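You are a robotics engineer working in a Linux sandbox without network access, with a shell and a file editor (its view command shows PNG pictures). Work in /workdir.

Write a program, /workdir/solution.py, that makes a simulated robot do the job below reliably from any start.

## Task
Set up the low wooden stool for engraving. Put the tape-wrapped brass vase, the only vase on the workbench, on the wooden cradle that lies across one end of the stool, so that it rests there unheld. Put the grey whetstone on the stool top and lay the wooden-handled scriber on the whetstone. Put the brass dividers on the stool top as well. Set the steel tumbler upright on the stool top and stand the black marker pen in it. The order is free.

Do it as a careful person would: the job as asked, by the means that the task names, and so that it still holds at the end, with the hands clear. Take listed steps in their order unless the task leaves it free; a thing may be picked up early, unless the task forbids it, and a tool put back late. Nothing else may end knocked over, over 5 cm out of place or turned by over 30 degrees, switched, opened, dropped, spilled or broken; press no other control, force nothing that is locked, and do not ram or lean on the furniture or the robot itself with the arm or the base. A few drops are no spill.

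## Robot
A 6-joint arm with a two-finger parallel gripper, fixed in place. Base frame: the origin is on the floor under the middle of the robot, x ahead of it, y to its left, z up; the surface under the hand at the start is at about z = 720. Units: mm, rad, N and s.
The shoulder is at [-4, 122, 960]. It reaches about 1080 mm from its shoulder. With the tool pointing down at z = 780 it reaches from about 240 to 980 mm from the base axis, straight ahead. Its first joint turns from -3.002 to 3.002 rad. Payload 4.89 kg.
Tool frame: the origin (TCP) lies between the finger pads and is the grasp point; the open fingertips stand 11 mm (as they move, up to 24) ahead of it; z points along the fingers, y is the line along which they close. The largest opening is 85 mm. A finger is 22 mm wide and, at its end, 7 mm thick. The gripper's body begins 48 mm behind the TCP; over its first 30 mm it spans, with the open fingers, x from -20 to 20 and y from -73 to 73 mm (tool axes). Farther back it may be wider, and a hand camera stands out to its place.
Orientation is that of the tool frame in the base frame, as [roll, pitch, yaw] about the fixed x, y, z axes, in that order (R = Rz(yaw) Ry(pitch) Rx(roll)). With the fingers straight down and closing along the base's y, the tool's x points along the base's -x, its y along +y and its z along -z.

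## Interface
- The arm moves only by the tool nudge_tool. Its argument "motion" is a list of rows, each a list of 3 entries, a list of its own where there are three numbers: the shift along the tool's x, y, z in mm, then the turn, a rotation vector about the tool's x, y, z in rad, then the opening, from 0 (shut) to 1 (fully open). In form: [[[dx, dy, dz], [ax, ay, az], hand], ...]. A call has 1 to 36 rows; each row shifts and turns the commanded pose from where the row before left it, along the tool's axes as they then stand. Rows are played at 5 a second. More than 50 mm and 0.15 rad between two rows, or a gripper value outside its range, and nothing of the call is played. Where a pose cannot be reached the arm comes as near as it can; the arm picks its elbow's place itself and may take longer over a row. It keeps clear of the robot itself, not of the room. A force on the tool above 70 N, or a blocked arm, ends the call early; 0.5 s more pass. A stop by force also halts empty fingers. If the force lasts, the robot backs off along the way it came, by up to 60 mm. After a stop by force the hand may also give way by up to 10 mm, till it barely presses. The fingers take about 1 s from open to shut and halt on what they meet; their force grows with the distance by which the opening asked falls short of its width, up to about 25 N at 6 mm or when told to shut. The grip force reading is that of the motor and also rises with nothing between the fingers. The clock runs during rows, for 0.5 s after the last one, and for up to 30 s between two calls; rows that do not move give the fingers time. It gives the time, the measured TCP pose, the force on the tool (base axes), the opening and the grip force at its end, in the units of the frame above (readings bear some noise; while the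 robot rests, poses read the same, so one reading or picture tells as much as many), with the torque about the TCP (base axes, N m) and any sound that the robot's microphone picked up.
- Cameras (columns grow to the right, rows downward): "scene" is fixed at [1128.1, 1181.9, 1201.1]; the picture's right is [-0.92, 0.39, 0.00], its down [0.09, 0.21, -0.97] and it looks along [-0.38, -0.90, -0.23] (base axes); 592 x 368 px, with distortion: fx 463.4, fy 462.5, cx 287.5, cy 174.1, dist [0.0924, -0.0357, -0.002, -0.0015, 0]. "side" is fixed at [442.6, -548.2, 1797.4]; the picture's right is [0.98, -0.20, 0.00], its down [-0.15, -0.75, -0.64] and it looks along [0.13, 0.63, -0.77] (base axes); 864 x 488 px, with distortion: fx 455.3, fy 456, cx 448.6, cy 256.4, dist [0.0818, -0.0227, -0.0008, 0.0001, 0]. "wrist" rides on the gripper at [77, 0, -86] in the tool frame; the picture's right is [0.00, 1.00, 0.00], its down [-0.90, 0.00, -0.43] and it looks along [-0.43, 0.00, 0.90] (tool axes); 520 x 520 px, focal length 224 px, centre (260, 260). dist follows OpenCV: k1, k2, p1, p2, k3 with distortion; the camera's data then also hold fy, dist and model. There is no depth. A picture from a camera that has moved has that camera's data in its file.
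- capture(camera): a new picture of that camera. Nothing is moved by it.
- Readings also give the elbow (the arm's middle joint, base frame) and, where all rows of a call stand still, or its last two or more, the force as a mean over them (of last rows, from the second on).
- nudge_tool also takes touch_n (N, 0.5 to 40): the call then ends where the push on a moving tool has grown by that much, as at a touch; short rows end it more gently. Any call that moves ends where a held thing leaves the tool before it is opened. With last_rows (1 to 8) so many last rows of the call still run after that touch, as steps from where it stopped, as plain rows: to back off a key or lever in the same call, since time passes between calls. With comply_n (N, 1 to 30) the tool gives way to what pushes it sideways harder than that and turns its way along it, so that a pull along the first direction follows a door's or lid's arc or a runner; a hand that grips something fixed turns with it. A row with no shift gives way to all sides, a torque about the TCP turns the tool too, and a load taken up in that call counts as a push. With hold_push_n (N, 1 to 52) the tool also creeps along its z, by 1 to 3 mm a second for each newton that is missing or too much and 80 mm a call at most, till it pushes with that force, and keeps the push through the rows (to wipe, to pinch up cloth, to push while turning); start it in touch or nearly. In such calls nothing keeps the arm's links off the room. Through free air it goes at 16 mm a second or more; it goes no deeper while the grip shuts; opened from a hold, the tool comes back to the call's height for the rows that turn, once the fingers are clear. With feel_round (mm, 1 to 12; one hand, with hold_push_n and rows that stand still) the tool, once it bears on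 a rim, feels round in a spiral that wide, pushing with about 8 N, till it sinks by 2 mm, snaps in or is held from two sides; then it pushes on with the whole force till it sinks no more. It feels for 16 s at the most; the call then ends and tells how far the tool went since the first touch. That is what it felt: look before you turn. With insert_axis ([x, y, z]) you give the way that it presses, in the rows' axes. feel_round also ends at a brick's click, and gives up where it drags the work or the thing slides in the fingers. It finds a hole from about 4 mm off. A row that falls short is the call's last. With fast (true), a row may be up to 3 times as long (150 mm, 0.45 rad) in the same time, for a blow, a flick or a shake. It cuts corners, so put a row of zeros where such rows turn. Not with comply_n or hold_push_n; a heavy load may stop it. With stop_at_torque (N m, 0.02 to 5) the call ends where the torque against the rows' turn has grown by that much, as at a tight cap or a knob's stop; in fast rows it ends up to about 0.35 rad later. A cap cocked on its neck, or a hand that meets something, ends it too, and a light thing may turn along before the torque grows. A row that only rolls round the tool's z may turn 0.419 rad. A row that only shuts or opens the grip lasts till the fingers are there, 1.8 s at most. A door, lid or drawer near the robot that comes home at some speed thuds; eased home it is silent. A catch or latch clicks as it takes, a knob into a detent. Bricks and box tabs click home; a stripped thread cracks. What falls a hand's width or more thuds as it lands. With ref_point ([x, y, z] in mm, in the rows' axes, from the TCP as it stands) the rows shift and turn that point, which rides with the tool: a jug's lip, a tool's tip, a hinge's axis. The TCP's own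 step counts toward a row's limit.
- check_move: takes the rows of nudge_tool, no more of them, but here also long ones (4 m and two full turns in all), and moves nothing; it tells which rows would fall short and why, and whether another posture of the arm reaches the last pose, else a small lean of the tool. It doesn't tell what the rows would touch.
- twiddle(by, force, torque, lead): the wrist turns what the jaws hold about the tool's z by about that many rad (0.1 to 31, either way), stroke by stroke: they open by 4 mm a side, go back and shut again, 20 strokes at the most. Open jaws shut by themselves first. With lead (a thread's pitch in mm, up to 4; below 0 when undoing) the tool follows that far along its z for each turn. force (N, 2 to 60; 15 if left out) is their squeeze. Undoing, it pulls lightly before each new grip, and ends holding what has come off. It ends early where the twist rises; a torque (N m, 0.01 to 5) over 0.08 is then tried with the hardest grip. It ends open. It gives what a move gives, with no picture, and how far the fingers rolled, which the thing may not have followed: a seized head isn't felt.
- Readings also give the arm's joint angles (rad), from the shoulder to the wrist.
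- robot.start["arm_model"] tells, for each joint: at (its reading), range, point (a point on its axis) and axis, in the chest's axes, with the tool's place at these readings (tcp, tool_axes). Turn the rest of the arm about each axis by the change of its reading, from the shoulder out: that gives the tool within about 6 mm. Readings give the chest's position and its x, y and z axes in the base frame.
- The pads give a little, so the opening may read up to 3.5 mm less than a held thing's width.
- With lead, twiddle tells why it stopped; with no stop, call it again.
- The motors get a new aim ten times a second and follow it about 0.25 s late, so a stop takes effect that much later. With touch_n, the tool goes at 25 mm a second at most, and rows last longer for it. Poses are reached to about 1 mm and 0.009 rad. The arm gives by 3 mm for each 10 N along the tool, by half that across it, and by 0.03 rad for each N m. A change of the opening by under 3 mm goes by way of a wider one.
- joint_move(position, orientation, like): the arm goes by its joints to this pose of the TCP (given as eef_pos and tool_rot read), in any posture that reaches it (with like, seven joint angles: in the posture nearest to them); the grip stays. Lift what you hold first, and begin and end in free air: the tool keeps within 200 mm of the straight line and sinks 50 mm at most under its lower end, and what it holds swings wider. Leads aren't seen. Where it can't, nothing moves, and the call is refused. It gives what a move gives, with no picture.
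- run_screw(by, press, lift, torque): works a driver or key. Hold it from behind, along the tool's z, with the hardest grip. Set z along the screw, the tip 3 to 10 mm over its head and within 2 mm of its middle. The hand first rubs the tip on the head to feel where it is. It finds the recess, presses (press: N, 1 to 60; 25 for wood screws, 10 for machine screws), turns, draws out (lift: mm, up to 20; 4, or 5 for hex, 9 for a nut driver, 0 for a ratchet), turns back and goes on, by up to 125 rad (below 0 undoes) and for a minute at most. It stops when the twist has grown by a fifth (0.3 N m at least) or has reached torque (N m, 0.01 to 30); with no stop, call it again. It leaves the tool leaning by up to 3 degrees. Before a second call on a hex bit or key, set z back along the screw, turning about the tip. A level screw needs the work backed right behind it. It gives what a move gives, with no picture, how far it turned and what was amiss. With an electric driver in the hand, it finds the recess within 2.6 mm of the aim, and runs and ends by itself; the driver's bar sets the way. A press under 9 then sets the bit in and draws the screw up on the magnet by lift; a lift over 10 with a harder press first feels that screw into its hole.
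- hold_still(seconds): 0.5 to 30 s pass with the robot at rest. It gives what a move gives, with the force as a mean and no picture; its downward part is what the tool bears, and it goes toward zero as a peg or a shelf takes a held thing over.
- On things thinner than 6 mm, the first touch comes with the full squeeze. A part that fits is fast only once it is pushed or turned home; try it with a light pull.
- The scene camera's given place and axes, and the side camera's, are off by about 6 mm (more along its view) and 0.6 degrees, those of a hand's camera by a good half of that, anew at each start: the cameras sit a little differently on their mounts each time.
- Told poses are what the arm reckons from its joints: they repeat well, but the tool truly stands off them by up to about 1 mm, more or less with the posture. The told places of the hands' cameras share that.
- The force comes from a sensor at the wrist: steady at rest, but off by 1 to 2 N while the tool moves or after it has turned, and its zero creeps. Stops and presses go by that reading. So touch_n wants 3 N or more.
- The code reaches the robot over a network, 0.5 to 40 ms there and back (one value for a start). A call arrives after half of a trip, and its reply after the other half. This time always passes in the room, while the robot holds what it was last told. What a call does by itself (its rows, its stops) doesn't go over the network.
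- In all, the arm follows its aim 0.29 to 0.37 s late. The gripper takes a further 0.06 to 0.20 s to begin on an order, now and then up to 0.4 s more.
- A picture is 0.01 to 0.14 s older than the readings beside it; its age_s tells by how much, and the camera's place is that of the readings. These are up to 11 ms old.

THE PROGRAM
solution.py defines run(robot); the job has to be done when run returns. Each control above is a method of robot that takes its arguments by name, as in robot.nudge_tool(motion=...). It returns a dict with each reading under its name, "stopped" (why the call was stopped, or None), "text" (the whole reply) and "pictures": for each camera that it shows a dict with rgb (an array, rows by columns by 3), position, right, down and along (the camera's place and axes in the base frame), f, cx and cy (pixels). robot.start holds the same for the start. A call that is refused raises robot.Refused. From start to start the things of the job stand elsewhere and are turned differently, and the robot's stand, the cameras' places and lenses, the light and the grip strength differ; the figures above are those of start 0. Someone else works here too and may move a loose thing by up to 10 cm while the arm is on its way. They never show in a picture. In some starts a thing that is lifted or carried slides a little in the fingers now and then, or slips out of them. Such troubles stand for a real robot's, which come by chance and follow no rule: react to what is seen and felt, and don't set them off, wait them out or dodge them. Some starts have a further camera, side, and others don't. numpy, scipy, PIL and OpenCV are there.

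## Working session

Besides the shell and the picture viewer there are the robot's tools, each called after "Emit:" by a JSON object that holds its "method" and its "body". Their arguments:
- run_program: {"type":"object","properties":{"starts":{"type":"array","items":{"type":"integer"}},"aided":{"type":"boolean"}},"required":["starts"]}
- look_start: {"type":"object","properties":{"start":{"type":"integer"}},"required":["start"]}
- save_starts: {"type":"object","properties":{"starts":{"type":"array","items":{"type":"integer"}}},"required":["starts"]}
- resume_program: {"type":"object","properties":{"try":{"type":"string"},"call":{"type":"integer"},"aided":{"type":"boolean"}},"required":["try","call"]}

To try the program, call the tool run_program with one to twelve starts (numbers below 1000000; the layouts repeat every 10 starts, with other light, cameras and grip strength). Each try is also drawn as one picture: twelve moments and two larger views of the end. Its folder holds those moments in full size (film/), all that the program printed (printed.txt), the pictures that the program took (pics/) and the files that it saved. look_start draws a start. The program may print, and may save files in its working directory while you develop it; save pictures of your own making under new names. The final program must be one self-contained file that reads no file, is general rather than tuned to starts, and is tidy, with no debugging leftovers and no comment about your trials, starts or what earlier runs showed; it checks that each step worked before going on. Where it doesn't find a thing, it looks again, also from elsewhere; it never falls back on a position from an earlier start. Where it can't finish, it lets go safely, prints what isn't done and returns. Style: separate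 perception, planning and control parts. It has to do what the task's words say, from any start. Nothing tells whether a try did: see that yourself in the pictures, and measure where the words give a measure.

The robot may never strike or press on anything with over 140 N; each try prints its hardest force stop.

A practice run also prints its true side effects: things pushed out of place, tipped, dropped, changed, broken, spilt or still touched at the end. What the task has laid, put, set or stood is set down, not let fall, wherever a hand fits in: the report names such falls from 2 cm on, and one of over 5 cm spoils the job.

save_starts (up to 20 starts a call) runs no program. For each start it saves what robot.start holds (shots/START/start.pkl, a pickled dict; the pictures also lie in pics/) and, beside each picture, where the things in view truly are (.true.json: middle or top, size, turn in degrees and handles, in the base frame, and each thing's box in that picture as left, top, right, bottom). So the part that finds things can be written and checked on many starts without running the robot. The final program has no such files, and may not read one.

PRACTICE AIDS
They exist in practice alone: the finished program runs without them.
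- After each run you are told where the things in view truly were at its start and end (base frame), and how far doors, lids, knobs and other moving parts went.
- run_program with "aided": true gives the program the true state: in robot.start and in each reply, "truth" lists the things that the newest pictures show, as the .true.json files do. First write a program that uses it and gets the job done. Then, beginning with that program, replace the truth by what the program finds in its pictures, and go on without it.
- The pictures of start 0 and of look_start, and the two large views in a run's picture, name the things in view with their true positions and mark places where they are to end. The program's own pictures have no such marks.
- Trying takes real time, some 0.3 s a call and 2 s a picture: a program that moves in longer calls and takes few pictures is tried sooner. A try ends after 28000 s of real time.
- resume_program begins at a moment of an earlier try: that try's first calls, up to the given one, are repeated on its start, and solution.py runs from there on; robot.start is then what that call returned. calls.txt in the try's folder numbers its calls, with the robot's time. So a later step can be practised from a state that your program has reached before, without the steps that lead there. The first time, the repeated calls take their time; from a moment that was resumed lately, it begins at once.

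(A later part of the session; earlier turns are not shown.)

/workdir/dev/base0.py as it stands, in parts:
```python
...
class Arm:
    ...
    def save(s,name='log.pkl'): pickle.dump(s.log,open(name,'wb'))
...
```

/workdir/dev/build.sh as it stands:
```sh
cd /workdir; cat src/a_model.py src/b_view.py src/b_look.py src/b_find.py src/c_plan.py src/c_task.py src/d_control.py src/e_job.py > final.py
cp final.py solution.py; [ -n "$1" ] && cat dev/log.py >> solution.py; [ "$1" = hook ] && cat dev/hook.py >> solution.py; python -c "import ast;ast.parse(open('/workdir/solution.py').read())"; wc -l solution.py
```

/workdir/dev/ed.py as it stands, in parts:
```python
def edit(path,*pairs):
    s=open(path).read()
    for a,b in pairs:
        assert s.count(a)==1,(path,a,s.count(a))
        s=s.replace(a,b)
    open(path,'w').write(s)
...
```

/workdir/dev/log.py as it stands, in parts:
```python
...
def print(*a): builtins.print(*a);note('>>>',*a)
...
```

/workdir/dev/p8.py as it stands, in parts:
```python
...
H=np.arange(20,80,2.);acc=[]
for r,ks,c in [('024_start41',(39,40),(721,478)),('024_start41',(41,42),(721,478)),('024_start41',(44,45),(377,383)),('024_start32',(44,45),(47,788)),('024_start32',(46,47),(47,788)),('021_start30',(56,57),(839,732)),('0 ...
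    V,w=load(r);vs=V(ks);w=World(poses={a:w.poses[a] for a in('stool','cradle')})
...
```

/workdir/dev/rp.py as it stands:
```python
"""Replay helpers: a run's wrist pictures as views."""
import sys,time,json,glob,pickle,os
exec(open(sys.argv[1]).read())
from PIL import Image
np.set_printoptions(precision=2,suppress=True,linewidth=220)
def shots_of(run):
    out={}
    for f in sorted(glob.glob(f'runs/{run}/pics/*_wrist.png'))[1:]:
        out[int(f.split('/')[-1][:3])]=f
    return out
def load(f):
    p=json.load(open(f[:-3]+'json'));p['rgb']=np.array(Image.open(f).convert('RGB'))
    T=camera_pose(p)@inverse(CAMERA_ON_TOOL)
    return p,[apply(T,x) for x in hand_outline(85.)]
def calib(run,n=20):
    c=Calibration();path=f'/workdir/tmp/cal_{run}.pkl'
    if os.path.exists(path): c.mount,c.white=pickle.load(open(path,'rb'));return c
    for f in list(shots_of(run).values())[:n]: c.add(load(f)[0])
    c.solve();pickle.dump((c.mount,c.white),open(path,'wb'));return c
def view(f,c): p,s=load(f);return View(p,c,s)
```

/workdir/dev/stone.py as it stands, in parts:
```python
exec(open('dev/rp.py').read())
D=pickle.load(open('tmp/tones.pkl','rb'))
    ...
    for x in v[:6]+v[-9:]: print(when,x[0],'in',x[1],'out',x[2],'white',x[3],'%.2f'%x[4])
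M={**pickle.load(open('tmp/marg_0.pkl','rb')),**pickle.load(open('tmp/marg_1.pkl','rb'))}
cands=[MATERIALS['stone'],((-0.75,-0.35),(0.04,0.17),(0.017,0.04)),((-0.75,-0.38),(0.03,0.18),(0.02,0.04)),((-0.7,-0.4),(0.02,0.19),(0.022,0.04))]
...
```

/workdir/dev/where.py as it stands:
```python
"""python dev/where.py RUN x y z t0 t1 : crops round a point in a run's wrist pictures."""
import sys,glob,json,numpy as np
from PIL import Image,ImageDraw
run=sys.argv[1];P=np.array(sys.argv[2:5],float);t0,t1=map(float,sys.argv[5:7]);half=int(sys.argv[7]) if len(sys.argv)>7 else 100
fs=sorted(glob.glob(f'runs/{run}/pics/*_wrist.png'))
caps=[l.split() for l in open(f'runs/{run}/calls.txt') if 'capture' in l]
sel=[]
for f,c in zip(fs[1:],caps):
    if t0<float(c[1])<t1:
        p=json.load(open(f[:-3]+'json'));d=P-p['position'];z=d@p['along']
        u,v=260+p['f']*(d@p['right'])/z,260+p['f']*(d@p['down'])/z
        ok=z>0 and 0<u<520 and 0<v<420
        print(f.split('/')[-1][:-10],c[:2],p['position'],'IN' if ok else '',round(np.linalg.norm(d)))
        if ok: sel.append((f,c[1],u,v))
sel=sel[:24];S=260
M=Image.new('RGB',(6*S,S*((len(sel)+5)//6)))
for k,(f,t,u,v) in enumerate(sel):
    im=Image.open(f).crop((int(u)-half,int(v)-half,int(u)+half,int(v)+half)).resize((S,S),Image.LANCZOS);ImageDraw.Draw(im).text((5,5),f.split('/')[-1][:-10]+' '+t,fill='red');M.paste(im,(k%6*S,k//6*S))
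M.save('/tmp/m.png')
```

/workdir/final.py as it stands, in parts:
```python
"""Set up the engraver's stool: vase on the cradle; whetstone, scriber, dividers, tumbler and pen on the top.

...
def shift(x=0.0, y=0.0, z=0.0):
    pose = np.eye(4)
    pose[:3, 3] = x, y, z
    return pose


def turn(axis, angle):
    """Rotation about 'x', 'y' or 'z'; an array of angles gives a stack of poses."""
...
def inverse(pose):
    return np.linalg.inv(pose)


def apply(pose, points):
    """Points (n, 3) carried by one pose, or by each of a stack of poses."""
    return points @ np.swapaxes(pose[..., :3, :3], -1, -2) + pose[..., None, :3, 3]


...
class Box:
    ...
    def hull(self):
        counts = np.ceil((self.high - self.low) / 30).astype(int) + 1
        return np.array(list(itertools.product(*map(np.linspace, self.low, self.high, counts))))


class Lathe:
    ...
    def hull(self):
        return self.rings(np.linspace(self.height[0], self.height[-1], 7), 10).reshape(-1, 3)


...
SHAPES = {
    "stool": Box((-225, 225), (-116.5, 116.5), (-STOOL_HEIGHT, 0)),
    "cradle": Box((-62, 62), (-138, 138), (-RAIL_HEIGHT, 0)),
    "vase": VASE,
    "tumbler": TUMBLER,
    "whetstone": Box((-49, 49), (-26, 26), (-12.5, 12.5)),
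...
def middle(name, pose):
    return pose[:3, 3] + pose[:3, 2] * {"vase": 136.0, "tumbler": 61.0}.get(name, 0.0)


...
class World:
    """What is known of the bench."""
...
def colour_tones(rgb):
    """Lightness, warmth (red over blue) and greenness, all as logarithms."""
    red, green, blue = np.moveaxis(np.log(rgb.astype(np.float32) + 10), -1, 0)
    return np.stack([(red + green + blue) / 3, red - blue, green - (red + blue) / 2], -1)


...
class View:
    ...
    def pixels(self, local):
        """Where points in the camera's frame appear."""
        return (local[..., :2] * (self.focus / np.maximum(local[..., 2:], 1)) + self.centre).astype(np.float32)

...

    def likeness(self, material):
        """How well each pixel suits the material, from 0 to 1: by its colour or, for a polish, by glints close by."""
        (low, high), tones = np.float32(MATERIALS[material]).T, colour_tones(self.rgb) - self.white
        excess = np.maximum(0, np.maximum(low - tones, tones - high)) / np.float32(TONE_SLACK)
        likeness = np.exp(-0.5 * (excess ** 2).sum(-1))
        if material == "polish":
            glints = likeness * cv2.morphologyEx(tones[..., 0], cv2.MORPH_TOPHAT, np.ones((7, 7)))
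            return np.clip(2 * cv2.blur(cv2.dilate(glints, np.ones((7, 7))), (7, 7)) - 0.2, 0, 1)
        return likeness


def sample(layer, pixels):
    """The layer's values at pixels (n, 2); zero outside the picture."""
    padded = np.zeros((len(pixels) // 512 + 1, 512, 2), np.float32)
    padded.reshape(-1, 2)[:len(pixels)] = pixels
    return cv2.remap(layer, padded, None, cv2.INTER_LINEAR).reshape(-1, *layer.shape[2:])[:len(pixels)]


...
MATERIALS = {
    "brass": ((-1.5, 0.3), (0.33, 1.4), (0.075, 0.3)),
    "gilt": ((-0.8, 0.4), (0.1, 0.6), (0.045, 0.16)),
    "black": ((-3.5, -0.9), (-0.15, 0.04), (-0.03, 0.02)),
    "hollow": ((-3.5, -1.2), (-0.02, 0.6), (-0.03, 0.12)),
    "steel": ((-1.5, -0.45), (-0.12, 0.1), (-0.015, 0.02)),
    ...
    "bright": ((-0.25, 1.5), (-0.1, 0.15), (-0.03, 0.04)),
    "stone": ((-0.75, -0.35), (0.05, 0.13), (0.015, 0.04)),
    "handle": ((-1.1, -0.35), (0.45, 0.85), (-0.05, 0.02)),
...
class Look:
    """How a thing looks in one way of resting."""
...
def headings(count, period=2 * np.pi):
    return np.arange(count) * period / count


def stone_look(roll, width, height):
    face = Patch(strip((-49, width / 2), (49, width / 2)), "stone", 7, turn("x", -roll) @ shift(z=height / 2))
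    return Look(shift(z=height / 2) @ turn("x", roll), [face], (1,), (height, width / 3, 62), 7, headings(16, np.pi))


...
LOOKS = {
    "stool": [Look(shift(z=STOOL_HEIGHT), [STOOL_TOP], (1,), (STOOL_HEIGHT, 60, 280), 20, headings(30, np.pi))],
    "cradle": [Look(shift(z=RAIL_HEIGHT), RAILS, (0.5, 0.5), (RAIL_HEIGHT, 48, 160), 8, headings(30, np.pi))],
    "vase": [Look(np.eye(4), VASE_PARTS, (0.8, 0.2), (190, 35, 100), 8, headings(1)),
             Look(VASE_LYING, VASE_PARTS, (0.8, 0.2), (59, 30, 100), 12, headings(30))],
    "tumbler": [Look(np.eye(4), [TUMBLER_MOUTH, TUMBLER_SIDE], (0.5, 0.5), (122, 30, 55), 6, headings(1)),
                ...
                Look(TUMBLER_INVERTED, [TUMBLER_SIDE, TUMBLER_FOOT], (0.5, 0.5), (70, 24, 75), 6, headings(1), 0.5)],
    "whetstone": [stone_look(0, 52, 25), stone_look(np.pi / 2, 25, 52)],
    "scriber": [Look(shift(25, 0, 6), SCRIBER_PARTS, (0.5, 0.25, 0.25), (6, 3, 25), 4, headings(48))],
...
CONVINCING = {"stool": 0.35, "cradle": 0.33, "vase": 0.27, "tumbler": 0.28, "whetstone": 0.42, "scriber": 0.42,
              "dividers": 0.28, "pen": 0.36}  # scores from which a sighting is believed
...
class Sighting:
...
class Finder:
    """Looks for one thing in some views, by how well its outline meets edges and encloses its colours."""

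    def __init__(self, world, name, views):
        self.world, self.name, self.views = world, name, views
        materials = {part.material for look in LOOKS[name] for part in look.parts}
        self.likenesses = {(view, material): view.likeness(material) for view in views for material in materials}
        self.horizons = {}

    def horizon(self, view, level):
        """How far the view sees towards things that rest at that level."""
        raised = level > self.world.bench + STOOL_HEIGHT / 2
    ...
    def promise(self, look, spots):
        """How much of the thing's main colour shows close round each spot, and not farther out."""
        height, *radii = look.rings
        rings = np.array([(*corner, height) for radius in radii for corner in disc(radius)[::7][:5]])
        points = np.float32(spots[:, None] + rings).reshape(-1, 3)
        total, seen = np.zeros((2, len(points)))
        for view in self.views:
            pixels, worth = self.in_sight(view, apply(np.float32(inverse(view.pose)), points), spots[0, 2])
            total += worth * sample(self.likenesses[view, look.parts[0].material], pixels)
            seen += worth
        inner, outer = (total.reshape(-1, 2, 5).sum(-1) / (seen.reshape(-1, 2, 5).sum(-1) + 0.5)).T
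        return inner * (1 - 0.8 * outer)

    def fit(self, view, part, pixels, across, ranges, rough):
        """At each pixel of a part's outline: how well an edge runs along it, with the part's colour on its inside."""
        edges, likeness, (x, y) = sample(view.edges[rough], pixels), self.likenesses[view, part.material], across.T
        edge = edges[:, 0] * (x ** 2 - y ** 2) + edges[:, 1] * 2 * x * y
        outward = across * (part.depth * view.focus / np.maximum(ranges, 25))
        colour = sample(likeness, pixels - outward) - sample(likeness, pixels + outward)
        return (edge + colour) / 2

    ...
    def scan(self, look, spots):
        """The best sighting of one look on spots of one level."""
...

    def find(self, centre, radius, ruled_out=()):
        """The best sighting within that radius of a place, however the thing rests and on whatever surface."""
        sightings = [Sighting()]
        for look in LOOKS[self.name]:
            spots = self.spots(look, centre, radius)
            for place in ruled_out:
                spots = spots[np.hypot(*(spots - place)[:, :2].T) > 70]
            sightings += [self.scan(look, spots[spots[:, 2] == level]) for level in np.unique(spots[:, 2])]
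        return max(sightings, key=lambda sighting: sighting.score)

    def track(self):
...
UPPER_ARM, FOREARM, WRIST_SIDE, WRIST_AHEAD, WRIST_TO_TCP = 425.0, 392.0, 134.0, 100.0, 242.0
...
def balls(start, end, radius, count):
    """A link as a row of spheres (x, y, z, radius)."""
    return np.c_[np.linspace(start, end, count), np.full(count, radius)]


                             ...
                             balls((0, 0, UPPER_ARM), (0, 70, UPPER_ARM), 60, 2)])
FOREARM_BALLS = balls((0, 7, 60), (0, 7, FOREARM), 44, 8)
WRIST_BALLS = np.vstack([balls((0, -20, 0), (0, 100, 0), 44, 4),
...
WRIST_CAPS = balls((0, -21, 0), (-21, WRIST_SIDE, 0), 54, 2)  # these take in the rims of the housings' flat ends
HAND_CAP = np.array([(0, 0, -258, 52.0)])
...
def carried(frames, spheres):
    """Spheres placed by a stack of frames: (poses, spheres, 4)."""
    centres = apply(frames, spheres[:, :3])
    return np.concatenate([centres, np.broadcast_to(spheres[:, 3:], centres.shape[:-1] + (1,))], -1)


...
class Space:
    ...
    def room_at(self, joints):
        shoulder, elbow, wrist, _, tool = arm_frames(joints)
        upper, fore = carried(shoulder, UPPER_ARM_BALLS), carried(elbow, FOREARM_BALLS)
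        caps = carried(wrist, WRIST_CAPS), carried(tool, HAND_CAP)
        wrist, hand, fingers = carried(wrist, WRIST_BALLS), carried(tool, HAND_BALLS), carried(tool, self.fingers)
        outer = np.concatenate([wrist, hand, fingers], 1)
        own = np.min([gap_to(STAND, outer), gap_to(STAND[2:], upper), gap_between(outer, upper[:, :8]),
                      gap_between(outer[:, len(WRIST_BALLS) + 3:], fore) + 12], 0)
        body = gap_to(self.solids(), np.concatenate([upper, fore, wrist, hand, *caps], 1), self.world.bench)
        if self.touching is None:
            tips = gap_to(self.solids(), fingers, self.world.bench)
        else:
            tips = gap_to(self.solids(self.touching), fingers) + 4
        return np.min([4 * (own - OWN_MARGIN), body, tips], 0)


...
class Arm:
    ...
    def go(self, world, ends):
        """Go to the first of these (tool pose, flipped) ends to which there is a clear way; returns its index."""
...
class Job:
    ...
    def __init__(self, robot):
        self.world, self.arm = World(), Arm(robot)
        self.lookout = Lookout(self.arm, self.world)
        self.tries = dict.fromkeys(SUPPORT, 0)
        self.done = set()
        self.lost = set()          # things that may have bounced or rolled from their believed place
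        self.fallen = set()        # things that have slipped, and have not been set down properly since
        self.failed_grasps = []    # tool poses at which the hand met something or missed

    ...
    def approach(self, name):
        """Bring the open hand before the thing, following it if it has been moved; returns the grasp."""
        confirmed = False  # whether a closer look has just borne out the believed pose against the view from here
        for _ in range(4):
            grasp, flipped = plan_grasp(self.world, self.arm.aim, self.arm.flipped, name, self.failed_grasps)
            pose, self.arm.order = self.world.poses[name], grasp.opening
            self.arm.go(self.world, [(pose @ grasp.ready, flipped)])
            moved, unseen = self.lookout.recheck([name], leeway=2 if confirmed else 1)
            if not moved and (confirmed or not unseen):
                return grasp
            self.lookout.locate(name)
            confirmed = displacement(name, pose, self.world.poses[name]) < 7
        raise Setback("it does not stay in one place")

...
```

```bash
cd /workdir; cat > dev/e74.py <<'EOF'
from ed import edit
edit('src/b_view.py',
('''    def likeness(self, material):
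        """How well each pixel suits the material, from 0 to 1: by its colour or, for a polish, by glints close by."""
        (low, high), tones = np.float32(MATERIALS[material]).T, colour_tones(self.rgb) - self.white
''','''    def likeness(self, material, cast=0.0):
        """How well each pixel suits the material, from 0 to 1: by its colour or, for a polish, by glints close by.

        `cast` is how much warmer than elsewhere the light is taken to be.
        """
        low, high = np.float32(MATERIALS[material]).T
        tones = colour_tones(self.rgb) - self.white - np.float32((0, cast, 0))
'''))
edit('src/b_find.py',
('''    def __init__(self, world, name, views):
        self.world, self.name, self.views = world, name, views
        materials = {part.material for look in LOOKS[name] for part in look.parts}
        self.likenesses = {(view, material): view.likeness(material) for view in views for material in materials}
        self.horizons = {}
''','''    CASTS = (0.0, 0.06, -0.06)  # a lamp or a window can tint one part of the bench

    def __init__(self, world, name, views):
        self.world, self.name, self.views = world, name, views
        self.cast, self.likenesses, self.horizons = 0.0, {}, {}

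    def likeness(self, view, material):
        if (view, material) not in self.likenesses:
            self.likenesses[view, material] = view.likeness(material, self.cast)
        return self.likenesses[view, material]
'''),
('encloses its colours."""\n\n    CASTS','encloses its colours."""\n    CASTS'),
("sample(self.likenesses[view, look.parts[0].material], pixels)","sample(self.likeness(view, look.parts[0].material), pixels)"),
("self.likenesses[view, part.material], across.T","self.likeness(view, part.material), across.T"),
('''    def find(self, centre, radius, ruled_out=()):
        """The best sighting within that radius of a place, however the thing rests and on whatever surface."""
        sightings = [Sighting()]
        for look in LOOKS[self.name]:
            spots = self.spots(look, centre, radius)
            for place in ruled_out:
                spots = spots[np.hypot(*(spots - place)[:, :2].T) > 70]
            sightings += [self.scan(look, spots[spots[:, 2] == level]) for level in np.unique(spots[:, 2])]
        return max(sightings, key=lambda sighting: sighting.score)
''','''    def sightings(self, centre, radius, ruled_out):
        """The best sighting for each way of resting and each surface."""
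        for look in LOOKS[self.name]:
            spots = self.spots(look, centre, radius)
            for place in ruled_out:
                spots = spots[np.hypot(*(spots - place)[:, :2].T) > 70]
            yield from (self.scan(look, spots[spots[:, 2] == level]) for level in np.unique(spots[:, 2]))

    def find(self, centre, radius, ruled_out=()):
        """The best sighting within that radius of a place; while it is in doubt, other lights are supposed."""
        best = Sighting()
        for self.cast in self.CASTS:
            self.likenesses.clear()
            best = max([best, *self.sightings(centre, radius, ruled_out)], key=lambda sighting: sighting.score)
            if best.score > 1.1 * CONVINCING[self.name]:
                break
        return best
'''),
("        for self.cast in self.CASTS:\n            self.likenesses.clear()\n","        for cast in self.CASTS:\n            self.cast, self.likenesses = cast, {}\n"))
edit('src/b_look.py',('"stone": ((-0.75, -0.35), (0.05, 0.13), (0.015, 0.04))','"stone": ((-0.75, -0.35), (0.05, 0.14), (0.018, 0.04))'))
edit('src/c_plan.py',
("FOREARM_BALLS =","ELBOW_GUARD = balls((0, 0, UPPER_ARM), (0, 150, UPPER_ARM), 95, 3)  # it passes over tall things, and is given a wide berth\nFOREARM_BALLS ="),
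("caps = carried(wrist, WRIST_CAPS), carried(tool, HAND_CAP)","caps = carried(shoulder, ELBOW_GUARD), carried(wrist, WRIST_CAPS), carried(tool, HAND_CAP)"))
edit('src/e_job.py',
('''            self.arm.go(self.world, [(pose @ grasp.ready, flipped)])
''','''            try:
                self.arm.go(self.world, [(pose @ grasp.ready, flipped)])
            except Setback:
                self.failed_grasps.append(pose @ grasp.tool)
                raise
'''),
("# tool poses at which the hand met something or missed","# tool poses that the hand did not get to, or at which it missed"))
EOF
PYTHONPATH=dev python dev/e74.py; bash dev/build.sh; awk 'length>120' final.py; cat > dev/false.py <<'EOF'
"""True and false scores in the close pairs, per cast."""
exec(open('dev/rp.py').read())
part,parts=int(sys.argv[2]),int(sys.argv[3])
M={**pickle.load(open('tmp/marg_0.pkl','rb')),**pickle.load(open('tmp/marg_1.pkl','rb'))}
runs=['037_start113','037_start117','037_start119','031_start51','024_start41','033_start79','037_start116','033_start70','032_start62','037_start124','037_start115','037_start118']
for run in runs[part::parts]:
    S=shots_of(run);c=calib(run);res=M[run];line=run[4:]
    for name in('whetstone','scriber','dividers','pen','tumbler'):
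        true=[middle(n,p) for n,_,_,_,p,_ in res if n==name]
        if name=='scriber': true+=[p[:3,3] for n,w,_,_,p,_ in res if (n,w)==('whetstone','end')]
        if name=='pen': true+=[p[:3,3] for n,w,_,_,p,_ in res if (n,w)==('tumbler','end')]
        worst=np.zeros(3);low=1
        for n,when,ks,score,pose,poses in res:
            if n!=name and (n,when) not in(('tumbler','start'),('pen','start'),('dividers','end')): continue
            V=[view(S[k],c) for k in ks];w=World(poses={a:b for a,b in poses.items() if a in('stool','cradle')})
            if n==name: Finder.CASTS=(0,.06,-.06);low=min(low,Finder(w,name,V).find(middle(n,pose),30).score)
            for i,cast in enumerate((0,.06,-.06)):
                Finder.CASTS=(cast,);worst[i]=max(worst[i],Finder(w,name,V).find(middle(n,pose),168,true).score)
        line+=f' | {name[:4]} {low:.2f} f{worst}'
    print(line,flush=True)
EOF
export OMP_NUM_THREADS=1 OPENBLAS_NUM_THREADS=1
(timeout 570 python dev/false.py final.py 0 2 > /tmp/l0.txt 2>&1 & timeout 570 python dev/false.py final.py 1 2 > /tmp/l1.txt 2>&1; wait); sort /tmp/l0.txt /tmp/l1.txt
```

```text
1839 solution.py
ELBOW_GUARD = balls((0, 0, UPPER_ARM), (0, 150, UPPER_ARM), 95, 3)  # it passes over tall things, and is given a wide berth
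start113 | whet 0.57 f[0.43 0.27 0.34] | scri 0.62 f[0.28 0.26 0.29] | divi 0.51 f[0.44 0.29 0.44] | pen 0.65 f[0.2  0.22 0.18] | tumb 0.44 f[0.2  0.19 0.18]
start115 | whet 0.69 f[0.45 0.3  0.37] | scri 0.51 f[0.3  0.26 0.32] | divi 0.47 f[0.43 0.26 0.42] | pen 0.58 f[0.21 0.22 0.19] | tumb 0.38 f[0.18 0.18 0.17]
start116 | whet 0.62 f[0.42 0.38 0.38] | scri 0.61 f[0.31 0.26 0.34] | divi 0.47 f[0.45 0.45 0.45] | pen 1.00 f[0.21 0.22 0.19] | tumb 0.12 f[0.21 0.21 0.2 ]
start117 | whet 0.61 f[0.37 0.41 0.45] | scri 0.63 f[0.27 0.26 0.41] | divi 0.58 f[0.39 0.32 0.37] | pen 0.59 f[0.23 0.24 0.23] | tumb 0.45 f[0.25 0.31 0.25]
start118 | whet 0.67 f[0.37 0.35 0.36] | scri 0.66 f[0.31 0.41 0.3 ] | divi 0.51 f[0.41 0.41 0.41] | pen 0.63 f[0.21 0.22 0.2 ] | tumb 0.45 f[0.23 0.22 0.23]
start119 | whet 0.58 f[0.44 0.3  0.38] | scri 0.63 f[0.3  0.24 0.3 ] | divi 0.34 f[0.37 0.36 0.37] | pen 0.61 f[0.2  0.19 0.2 ] | tumb 0.42 f[0.2 0.2 0.2]
start124 | whet 0.69 f[0.34 0.4  0.37] | scri 0.65 f[0.31 0.25 0.29] | divi 0.54 f[0.32 0.27 0.45] | pen 0.63 f[0.2 0.2 0.2] | tumb 0.41 f[0.19 0.19 0.2 ]
start41 | whet 0.47 f[0.41 0.33 0.45] | scri 0.59 f[0.3  0.26 0.3 ] | divi 0.47 f[0.3  0.3  0.37] | pen 0.56 f[0.2  0.19 0.18] | tumb 0.39 f[0.26 0.26 0.26]
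start51 | whet 0.48 f[0.4  0.41 0.42] | scri 0.50 f[0.24 0.22 0.29] | divi 0.52 f[0.29 0.31 0.23] | pen 0.55 f[0.22 0.22 0.19] | tumb 0.42 f[0.28 0.3  0.28]
start62 | whet 0.64 f[0.48 0.32 0.39] | scri 0.51 f[0.29 0.35 0.31] | divi 0.49 f[0.3  0.31 0.3 ] | pen 0.55 f[0.24 0.25 0.21] | tumb 0.41 f[0.19 0.19 0.18]
start70 | whet 0.64 f[0.42 0.42 0.39] | scri 0.57 f[0.3  0.27 0.29] | divi 0.48 f[0.41 0.26 0.41] | pen 0.61 f[0.2  0.21 0.21] | tumb 0.45 f[0.19 0.19 0.19]
start79 | whet 0.65 f[0.41 0.35 0.4 ] | scri 0.62 f[0.26 0.18 0.29] | divi 0.48 f[0.36 0.32 0.34] | pen 0.63 f[0.21 0.21 0.2 ] | tumb 0.38 f[0.17 0.18 0.17]
```

```bash
cd /workdir; cat > dev/false2.py <<'EOF'
exec(open('dev/rp.py').read())
M={**pickle.load(open('tmp/marg_0.pkl','rb')),**pickle.load(open('tmp/marg_1.pkl','rb'))}
name=sys.argv[2];runs=sys.argv[3:];tiles=[]
for run in runs:
    S=shots_of(run);c=calib(run);res=M[run]
    true=[middle(n,p) for n,_,_,_,p,_ in res if n==name]
    for n,when,ks,score,pose,poses in res:
        if n!=name and (n,when) not in(('tumbler','start'),('pen','start'),('dividers','end')): continue
        V=[view(S[k],c) for k in ks];w=World(poses={a:b for a,b in poses.items() if a in('stool','cradle')})
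        s=Finder(w,name,V).find(middle(n,pose),168,true)
        if s.score>.9*CONVINCING[name]:
            print(len(tiles),run,n,when,'%.2f'%s.score,s.pose[:3,3],'zup %.1f'%s.pose[2,2],'dist',min(np.hypot(*(s.pose[:3,3]-t)[:2]) for t in true).round());pair=[]
            for v in V:
                im=v.rgb.copy();C=inverse(v.pose)@s.pose;u=v.pixels(C[None,:3,3])[0]
                for q in v.pixels(apply(C,SHAPES[name].hull())): cv2.circle(im,tuple(int(x) for x in q),1,(255,0,0),-1)
                pair.append(cv2.getRectSubPix(im,(200,200),tuple(map(float,np.clip(u,100,420)))))
            t=np.hstack(pair);cv2.putText(t,f'{len(tiles)} {s.score:.2f}',(2,14),0,.5,(255,255,0),1);tiles.append(t)
tiles=tiles[:20];tiles+=[tiles[0]*0]*(-len(tiles)%4)
Image.fromarray(np.vstack([np.hstack(tiles[i:i+4]) for i in range(0,len(tiles),4)])).save(f'/tmp/m_{name}.png')
EOF
export OMP_NUM_THREADS=1 OPENBLAS_NUM_THREADS=1; R="037_start113 037_start117 037_start119 024_start41 037_start116 032_start62 037_start124 037_start118"
(python dev/false2.py final.py whetstone $R > /tmp/l0.txt 2>&1 & python dev/false2.py final.py dividers $R > /tmp/l1.txt 2>&1; wait); cat /tmp/l0.txt /tmp/l1.txt
```

```text
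0 037_start113 dividers end 0.43 [691.69 -38.98 746.  ] zup 0.0 dist 291.0
1 037_start117 whetstone start 0.41 [195.74 364.9  748.5 ] zup 0.0 dist 148.0
2 037_start117 whetstone end 0.45 [616.2  247.75 987.5 ] zup 1.0 dist 22.0
3 037_start117 dividers end 0.42 [698.1  -41.71 746.  ] zup 0.0 dist 296.0
4 037_start119 whetstone end 0.38 [594.82 387.6  746.  ] zup 0.0 dist 146.0
5 037_start119 dividers end 0.44 [683.41 -42.08 746.  ] zup 0.0 dist 293.0
6 024_start41 whetstone end 0.45 [630.74 248.46 990.  ] zup 1.0 dist 8.0
7 037_start116 dividers end 0.42 [ 659.85 -321.44  751.  ] zup 0.0 dist 221.0
8 032_start62 dividers end 0.48 [694.04 237.04 751.  ] zup 0.0 dist 221.0
9 037_start124 dividers end 0.40 [726.09 -42.78 746.  ] zup 0.0 dist 288.0
0 037_start113 dividers start 0.35 [242.14 198.03 724.  ] zup 1.0 dist 24.0
1 037_start113 dividers end 0.44 [708.8  124.61 979.  ] zup 1.0 dist 16.0
2 037_start117 dividers start 0.39 [271.68 209.6  724.  ] zup 1.0 dist 18.0
3 037_start117 dividers end 0.33 [670.91 126.43 979.  ] zup 1.0 dist 21.0
4 037_start119 dividers start 0.30 [246.75 353.23 724.  ] zup 1.0 dist 41.0
5 037_start119 dividers end 0.37 [673.9  126.83 979.  ] zup 1.0 dist 20.0
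6 024_start41 dividers start 0.37 [295.1  238.23 724.  ] zup 1.0 dist 18.0
7 024_start41 dividers end 0.32 [736.07 128.61 979.  ] zup 1.0 dist 40.0
8 037_start116 dividers start 0.36 [ 422.08 -370.26  724.  ] zup 1.0 dist 21.0
9 037_start116 dividers end 0.45 [ 763.   -225.43  979.  ] zup 1.0 dist 16.0
10 032_start62 dividers start 0.30 [405.85 269.31 724.  ] zup 1.0 dist 37.0
11 032_start62 dividers end 0.31 [705.16 383.17 979.  ] zup 1.0 dist 23.0
12 037_start124 dividers start 0.32 [387.72 120.01 724.  ] zup 1.0 dist 22.0
13 037_start124 dividers end 0.45 [762.22 124.45 979.  ] zup 1.0 dist 16.0
14 037_start118 dividers start 0.32 [258.71 243.98 724.  ] zup 1.0 dist 23.0
15 037_start118 pen start 0.27 [418.56 464.33 724.  ] zup 1.0 dist 285.0
16 037_start118 dividers end 0.41 [728.47 172.87 979.  ] zup 1.0 dist 19.0
```

View /tmp/m_whetstone.png

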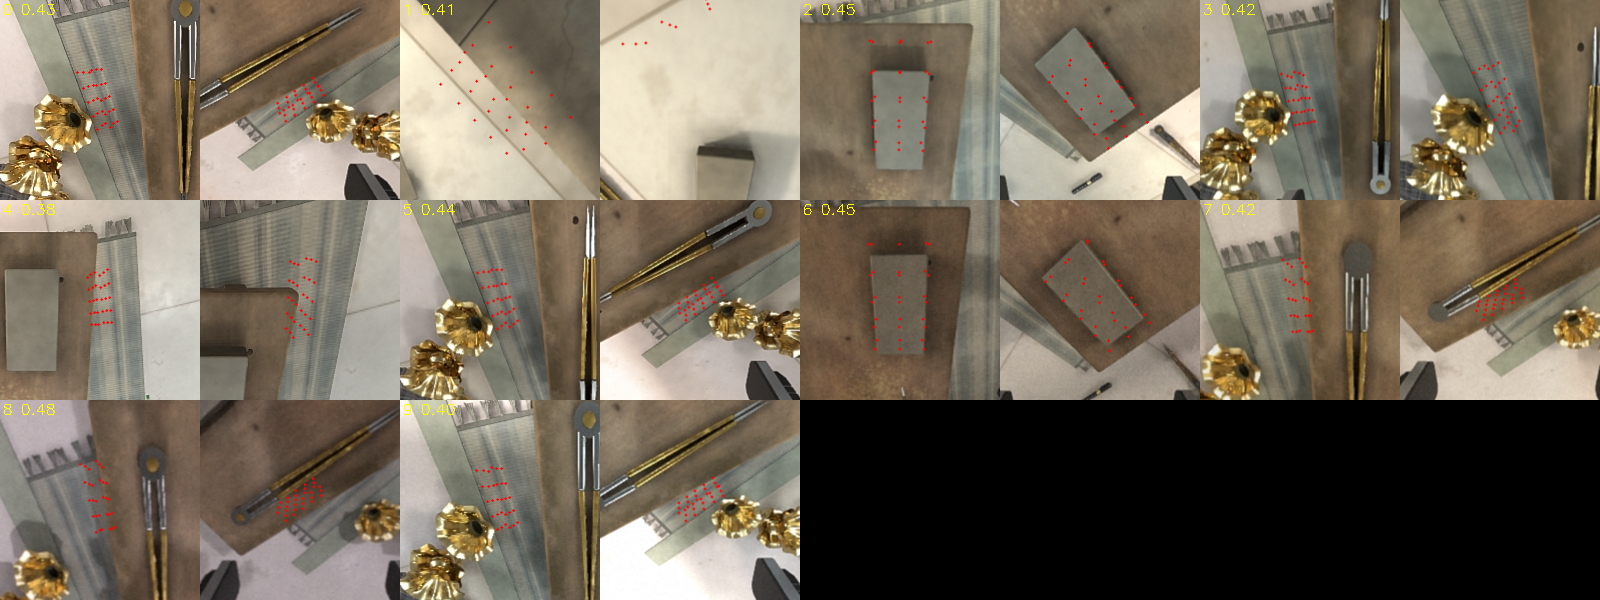

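View /tmp/m_dividers.png

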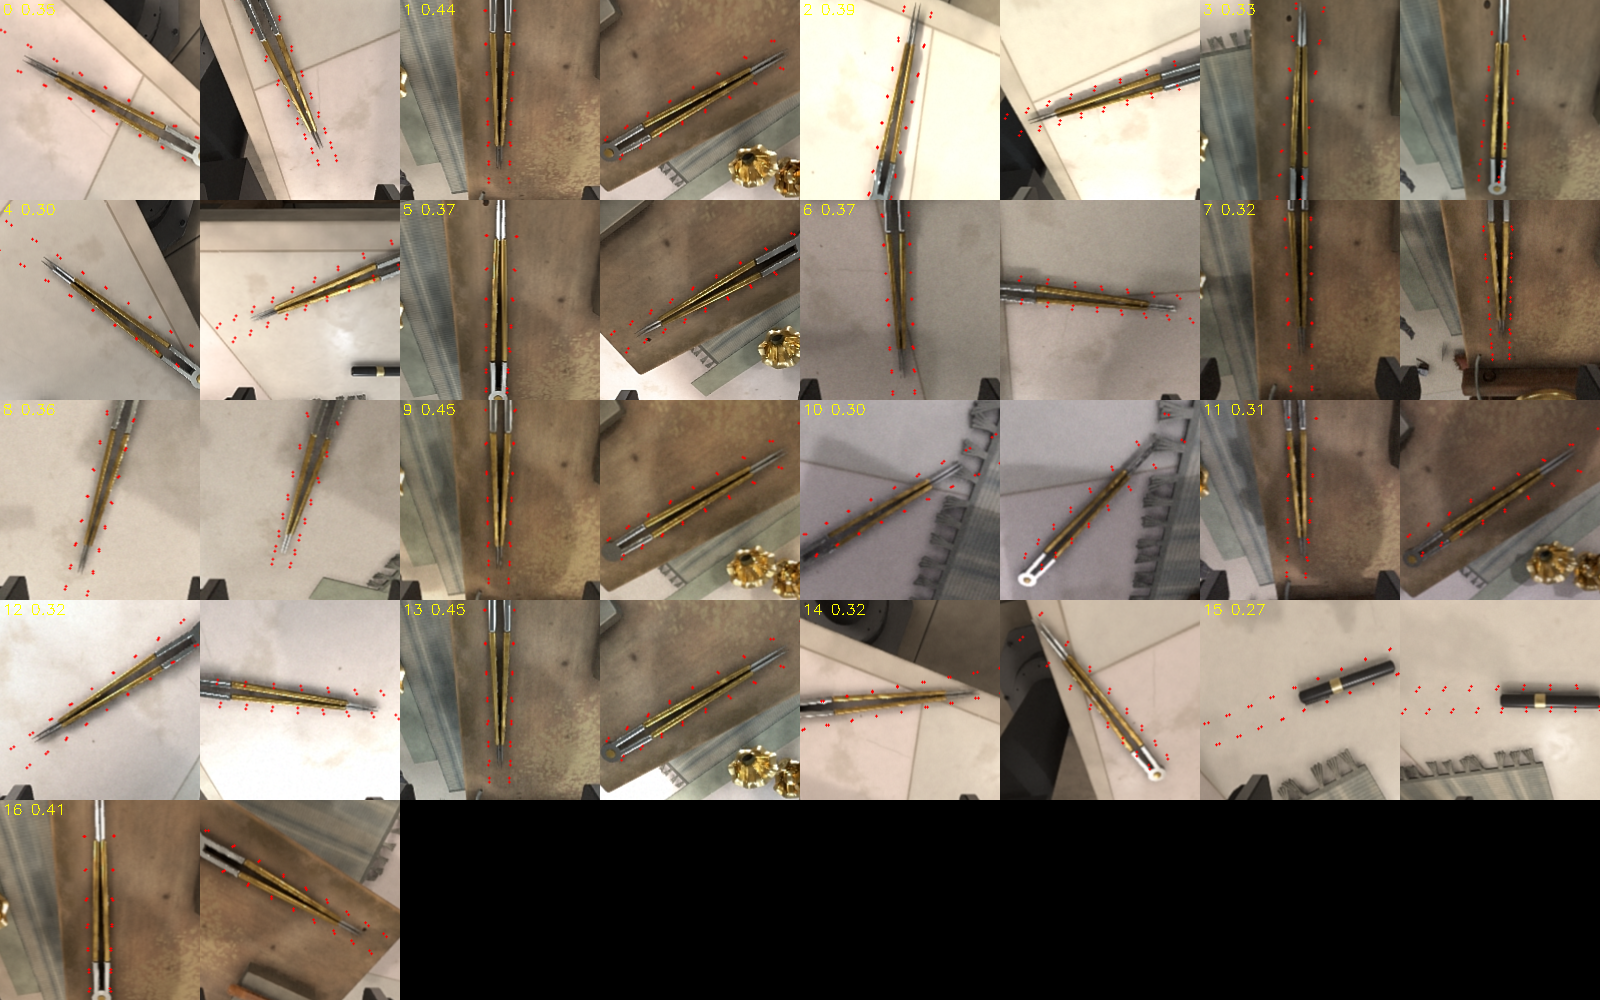

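```bash
cd /workdir; cat > dev/e75.py <<'EOF'
from ed import edit
edit('src/b_look.py',
("def stone_look(roll, width, height):","def stone_look(roll, width, height, weight):"),
('''    return Look(shift(z=height / 2) @ turn("x", roll), [face], (1,), (height, width / 3, 62), 7, headings(16, np.pi))''',
 '''    rest = shift(z=height / 2) @ turn("x", roll)
    return Look(rest, [face], (weight,), (height, width / 3, 62), 7, headings(16, np.pi))'''),
("[stone_look(0, 52, 25), stone_look(np.pi / 2, 25, 52)],","[stone_look(0, 52, 25, 1), stone_look(np.pi / 2, 25, 52, 0.82)],  # on edge it is like any stripe"))
edit('src/c_plan.py',("  # it passes over tall things, and is given a wide berth","  # a wide berth, as it passes over tall things"))
EOF
PYTHONPATH=dev python dev/e75.py; bash dev/build.sh; awk 'length>120' final.py; cp final.py /tmp/f0.py; python dev/where.py 037_start113 803 262 980 490 590 110 | grep IN | tr '\n' ';' | cut -c1-1500; awk '$2>505 && $2<560' runs/037_start113/calls.txt | tr '\n' ';'
export OMP_NUM_THREADS=1 OPENBLAS_NUM_THREADS=1
(timeout 500 python dev/fake.py /tmp/f0.py 0 15 > /tmp/l0.txt 2>&1 & timeout 500 python dev/fake.py /tmp/f0.py 15 30 > /tmp/l1.txt 2>&1; wait); echo; cat /tmp/l0.txt /tmp/l1.txt | grep -c OK;  cat /tmp/l0.txt /tmp/l1.txt | grep -e FAIL -e "vase grasp cost" -e "vase: put" | cut -c1-260
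```

```text
1840 solution.py
235 ['202', '494.3'] [561.9, 246.6, 1134.6] IN 287;241 ['208', '504.8'] [574.5, 246.8, 1221.9] IN 333;243 ['210', '509.2'] [668.4, 193.2, 1221.9] IN 285;245 ['212', '512.0'] [802.2, 264.1, 1224.2] IN 244;247 ['214', '516.4'] [689.1, 222.9, 1191.7] IN 244;249 ['216', '519.3'] [741.7, 252.8, 1148.6] IN 180;259 ['225', '536.5'] [683.8, 265.6, 1192.6] IN 244;261 ['227', '541.5'] [803.1, 264.1, 1224.0] IN 244;263 ['229', '547.4'] [698.2, 222.7, 1128.0] IN 186;271 ['236', '560.0'] [547.0, 246.1, 1134.3] IN 299;277 ['242', '570.4'] [573.2, 245.6, 1240.2] IN 348;279 ['244', '574.8'] [667.2, 192.2, 1241.2] IN 303;
209 509.2 s nudge_tool;210 509.2 s capture;211 511.9 s nudge_tool;212 512.0 s capture;213 516.3 s nudge_tool;214 516.4 s capture;215 519.2 s nudge_tool;216 519.3 s capture;217 521.1 s nudge_tool;218 524.5 s nudge_tool;219 525.7 s nudge_tool;220 527.7 s nudge_tool;221 529.6 s nudge_tool;222 531.2 s nudge_tool;223 534.4 s nudge_tool;224 536.5 s nudge_tool;225 536.5 s capture;226 541.5 s nudge_tool;227 541.5 s capture;228 547.4 s nudge_tool;229 547.4 s capture;230 549.1 s nudge_tool;231 552.8 s nudge_tool;232 554.0 s nudge_tool;233 555.9 s nudge_tool;234 557.7 s nudge_tool;
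29
6 FAIL 18s t279 moved vase [341. -13. 856.] | slip pen k0 at [700. 359. 728.] h55 | pen: it slipped out of the fingers | pen: no way to take the pen | Not done: the pen is not in the tumbler
```

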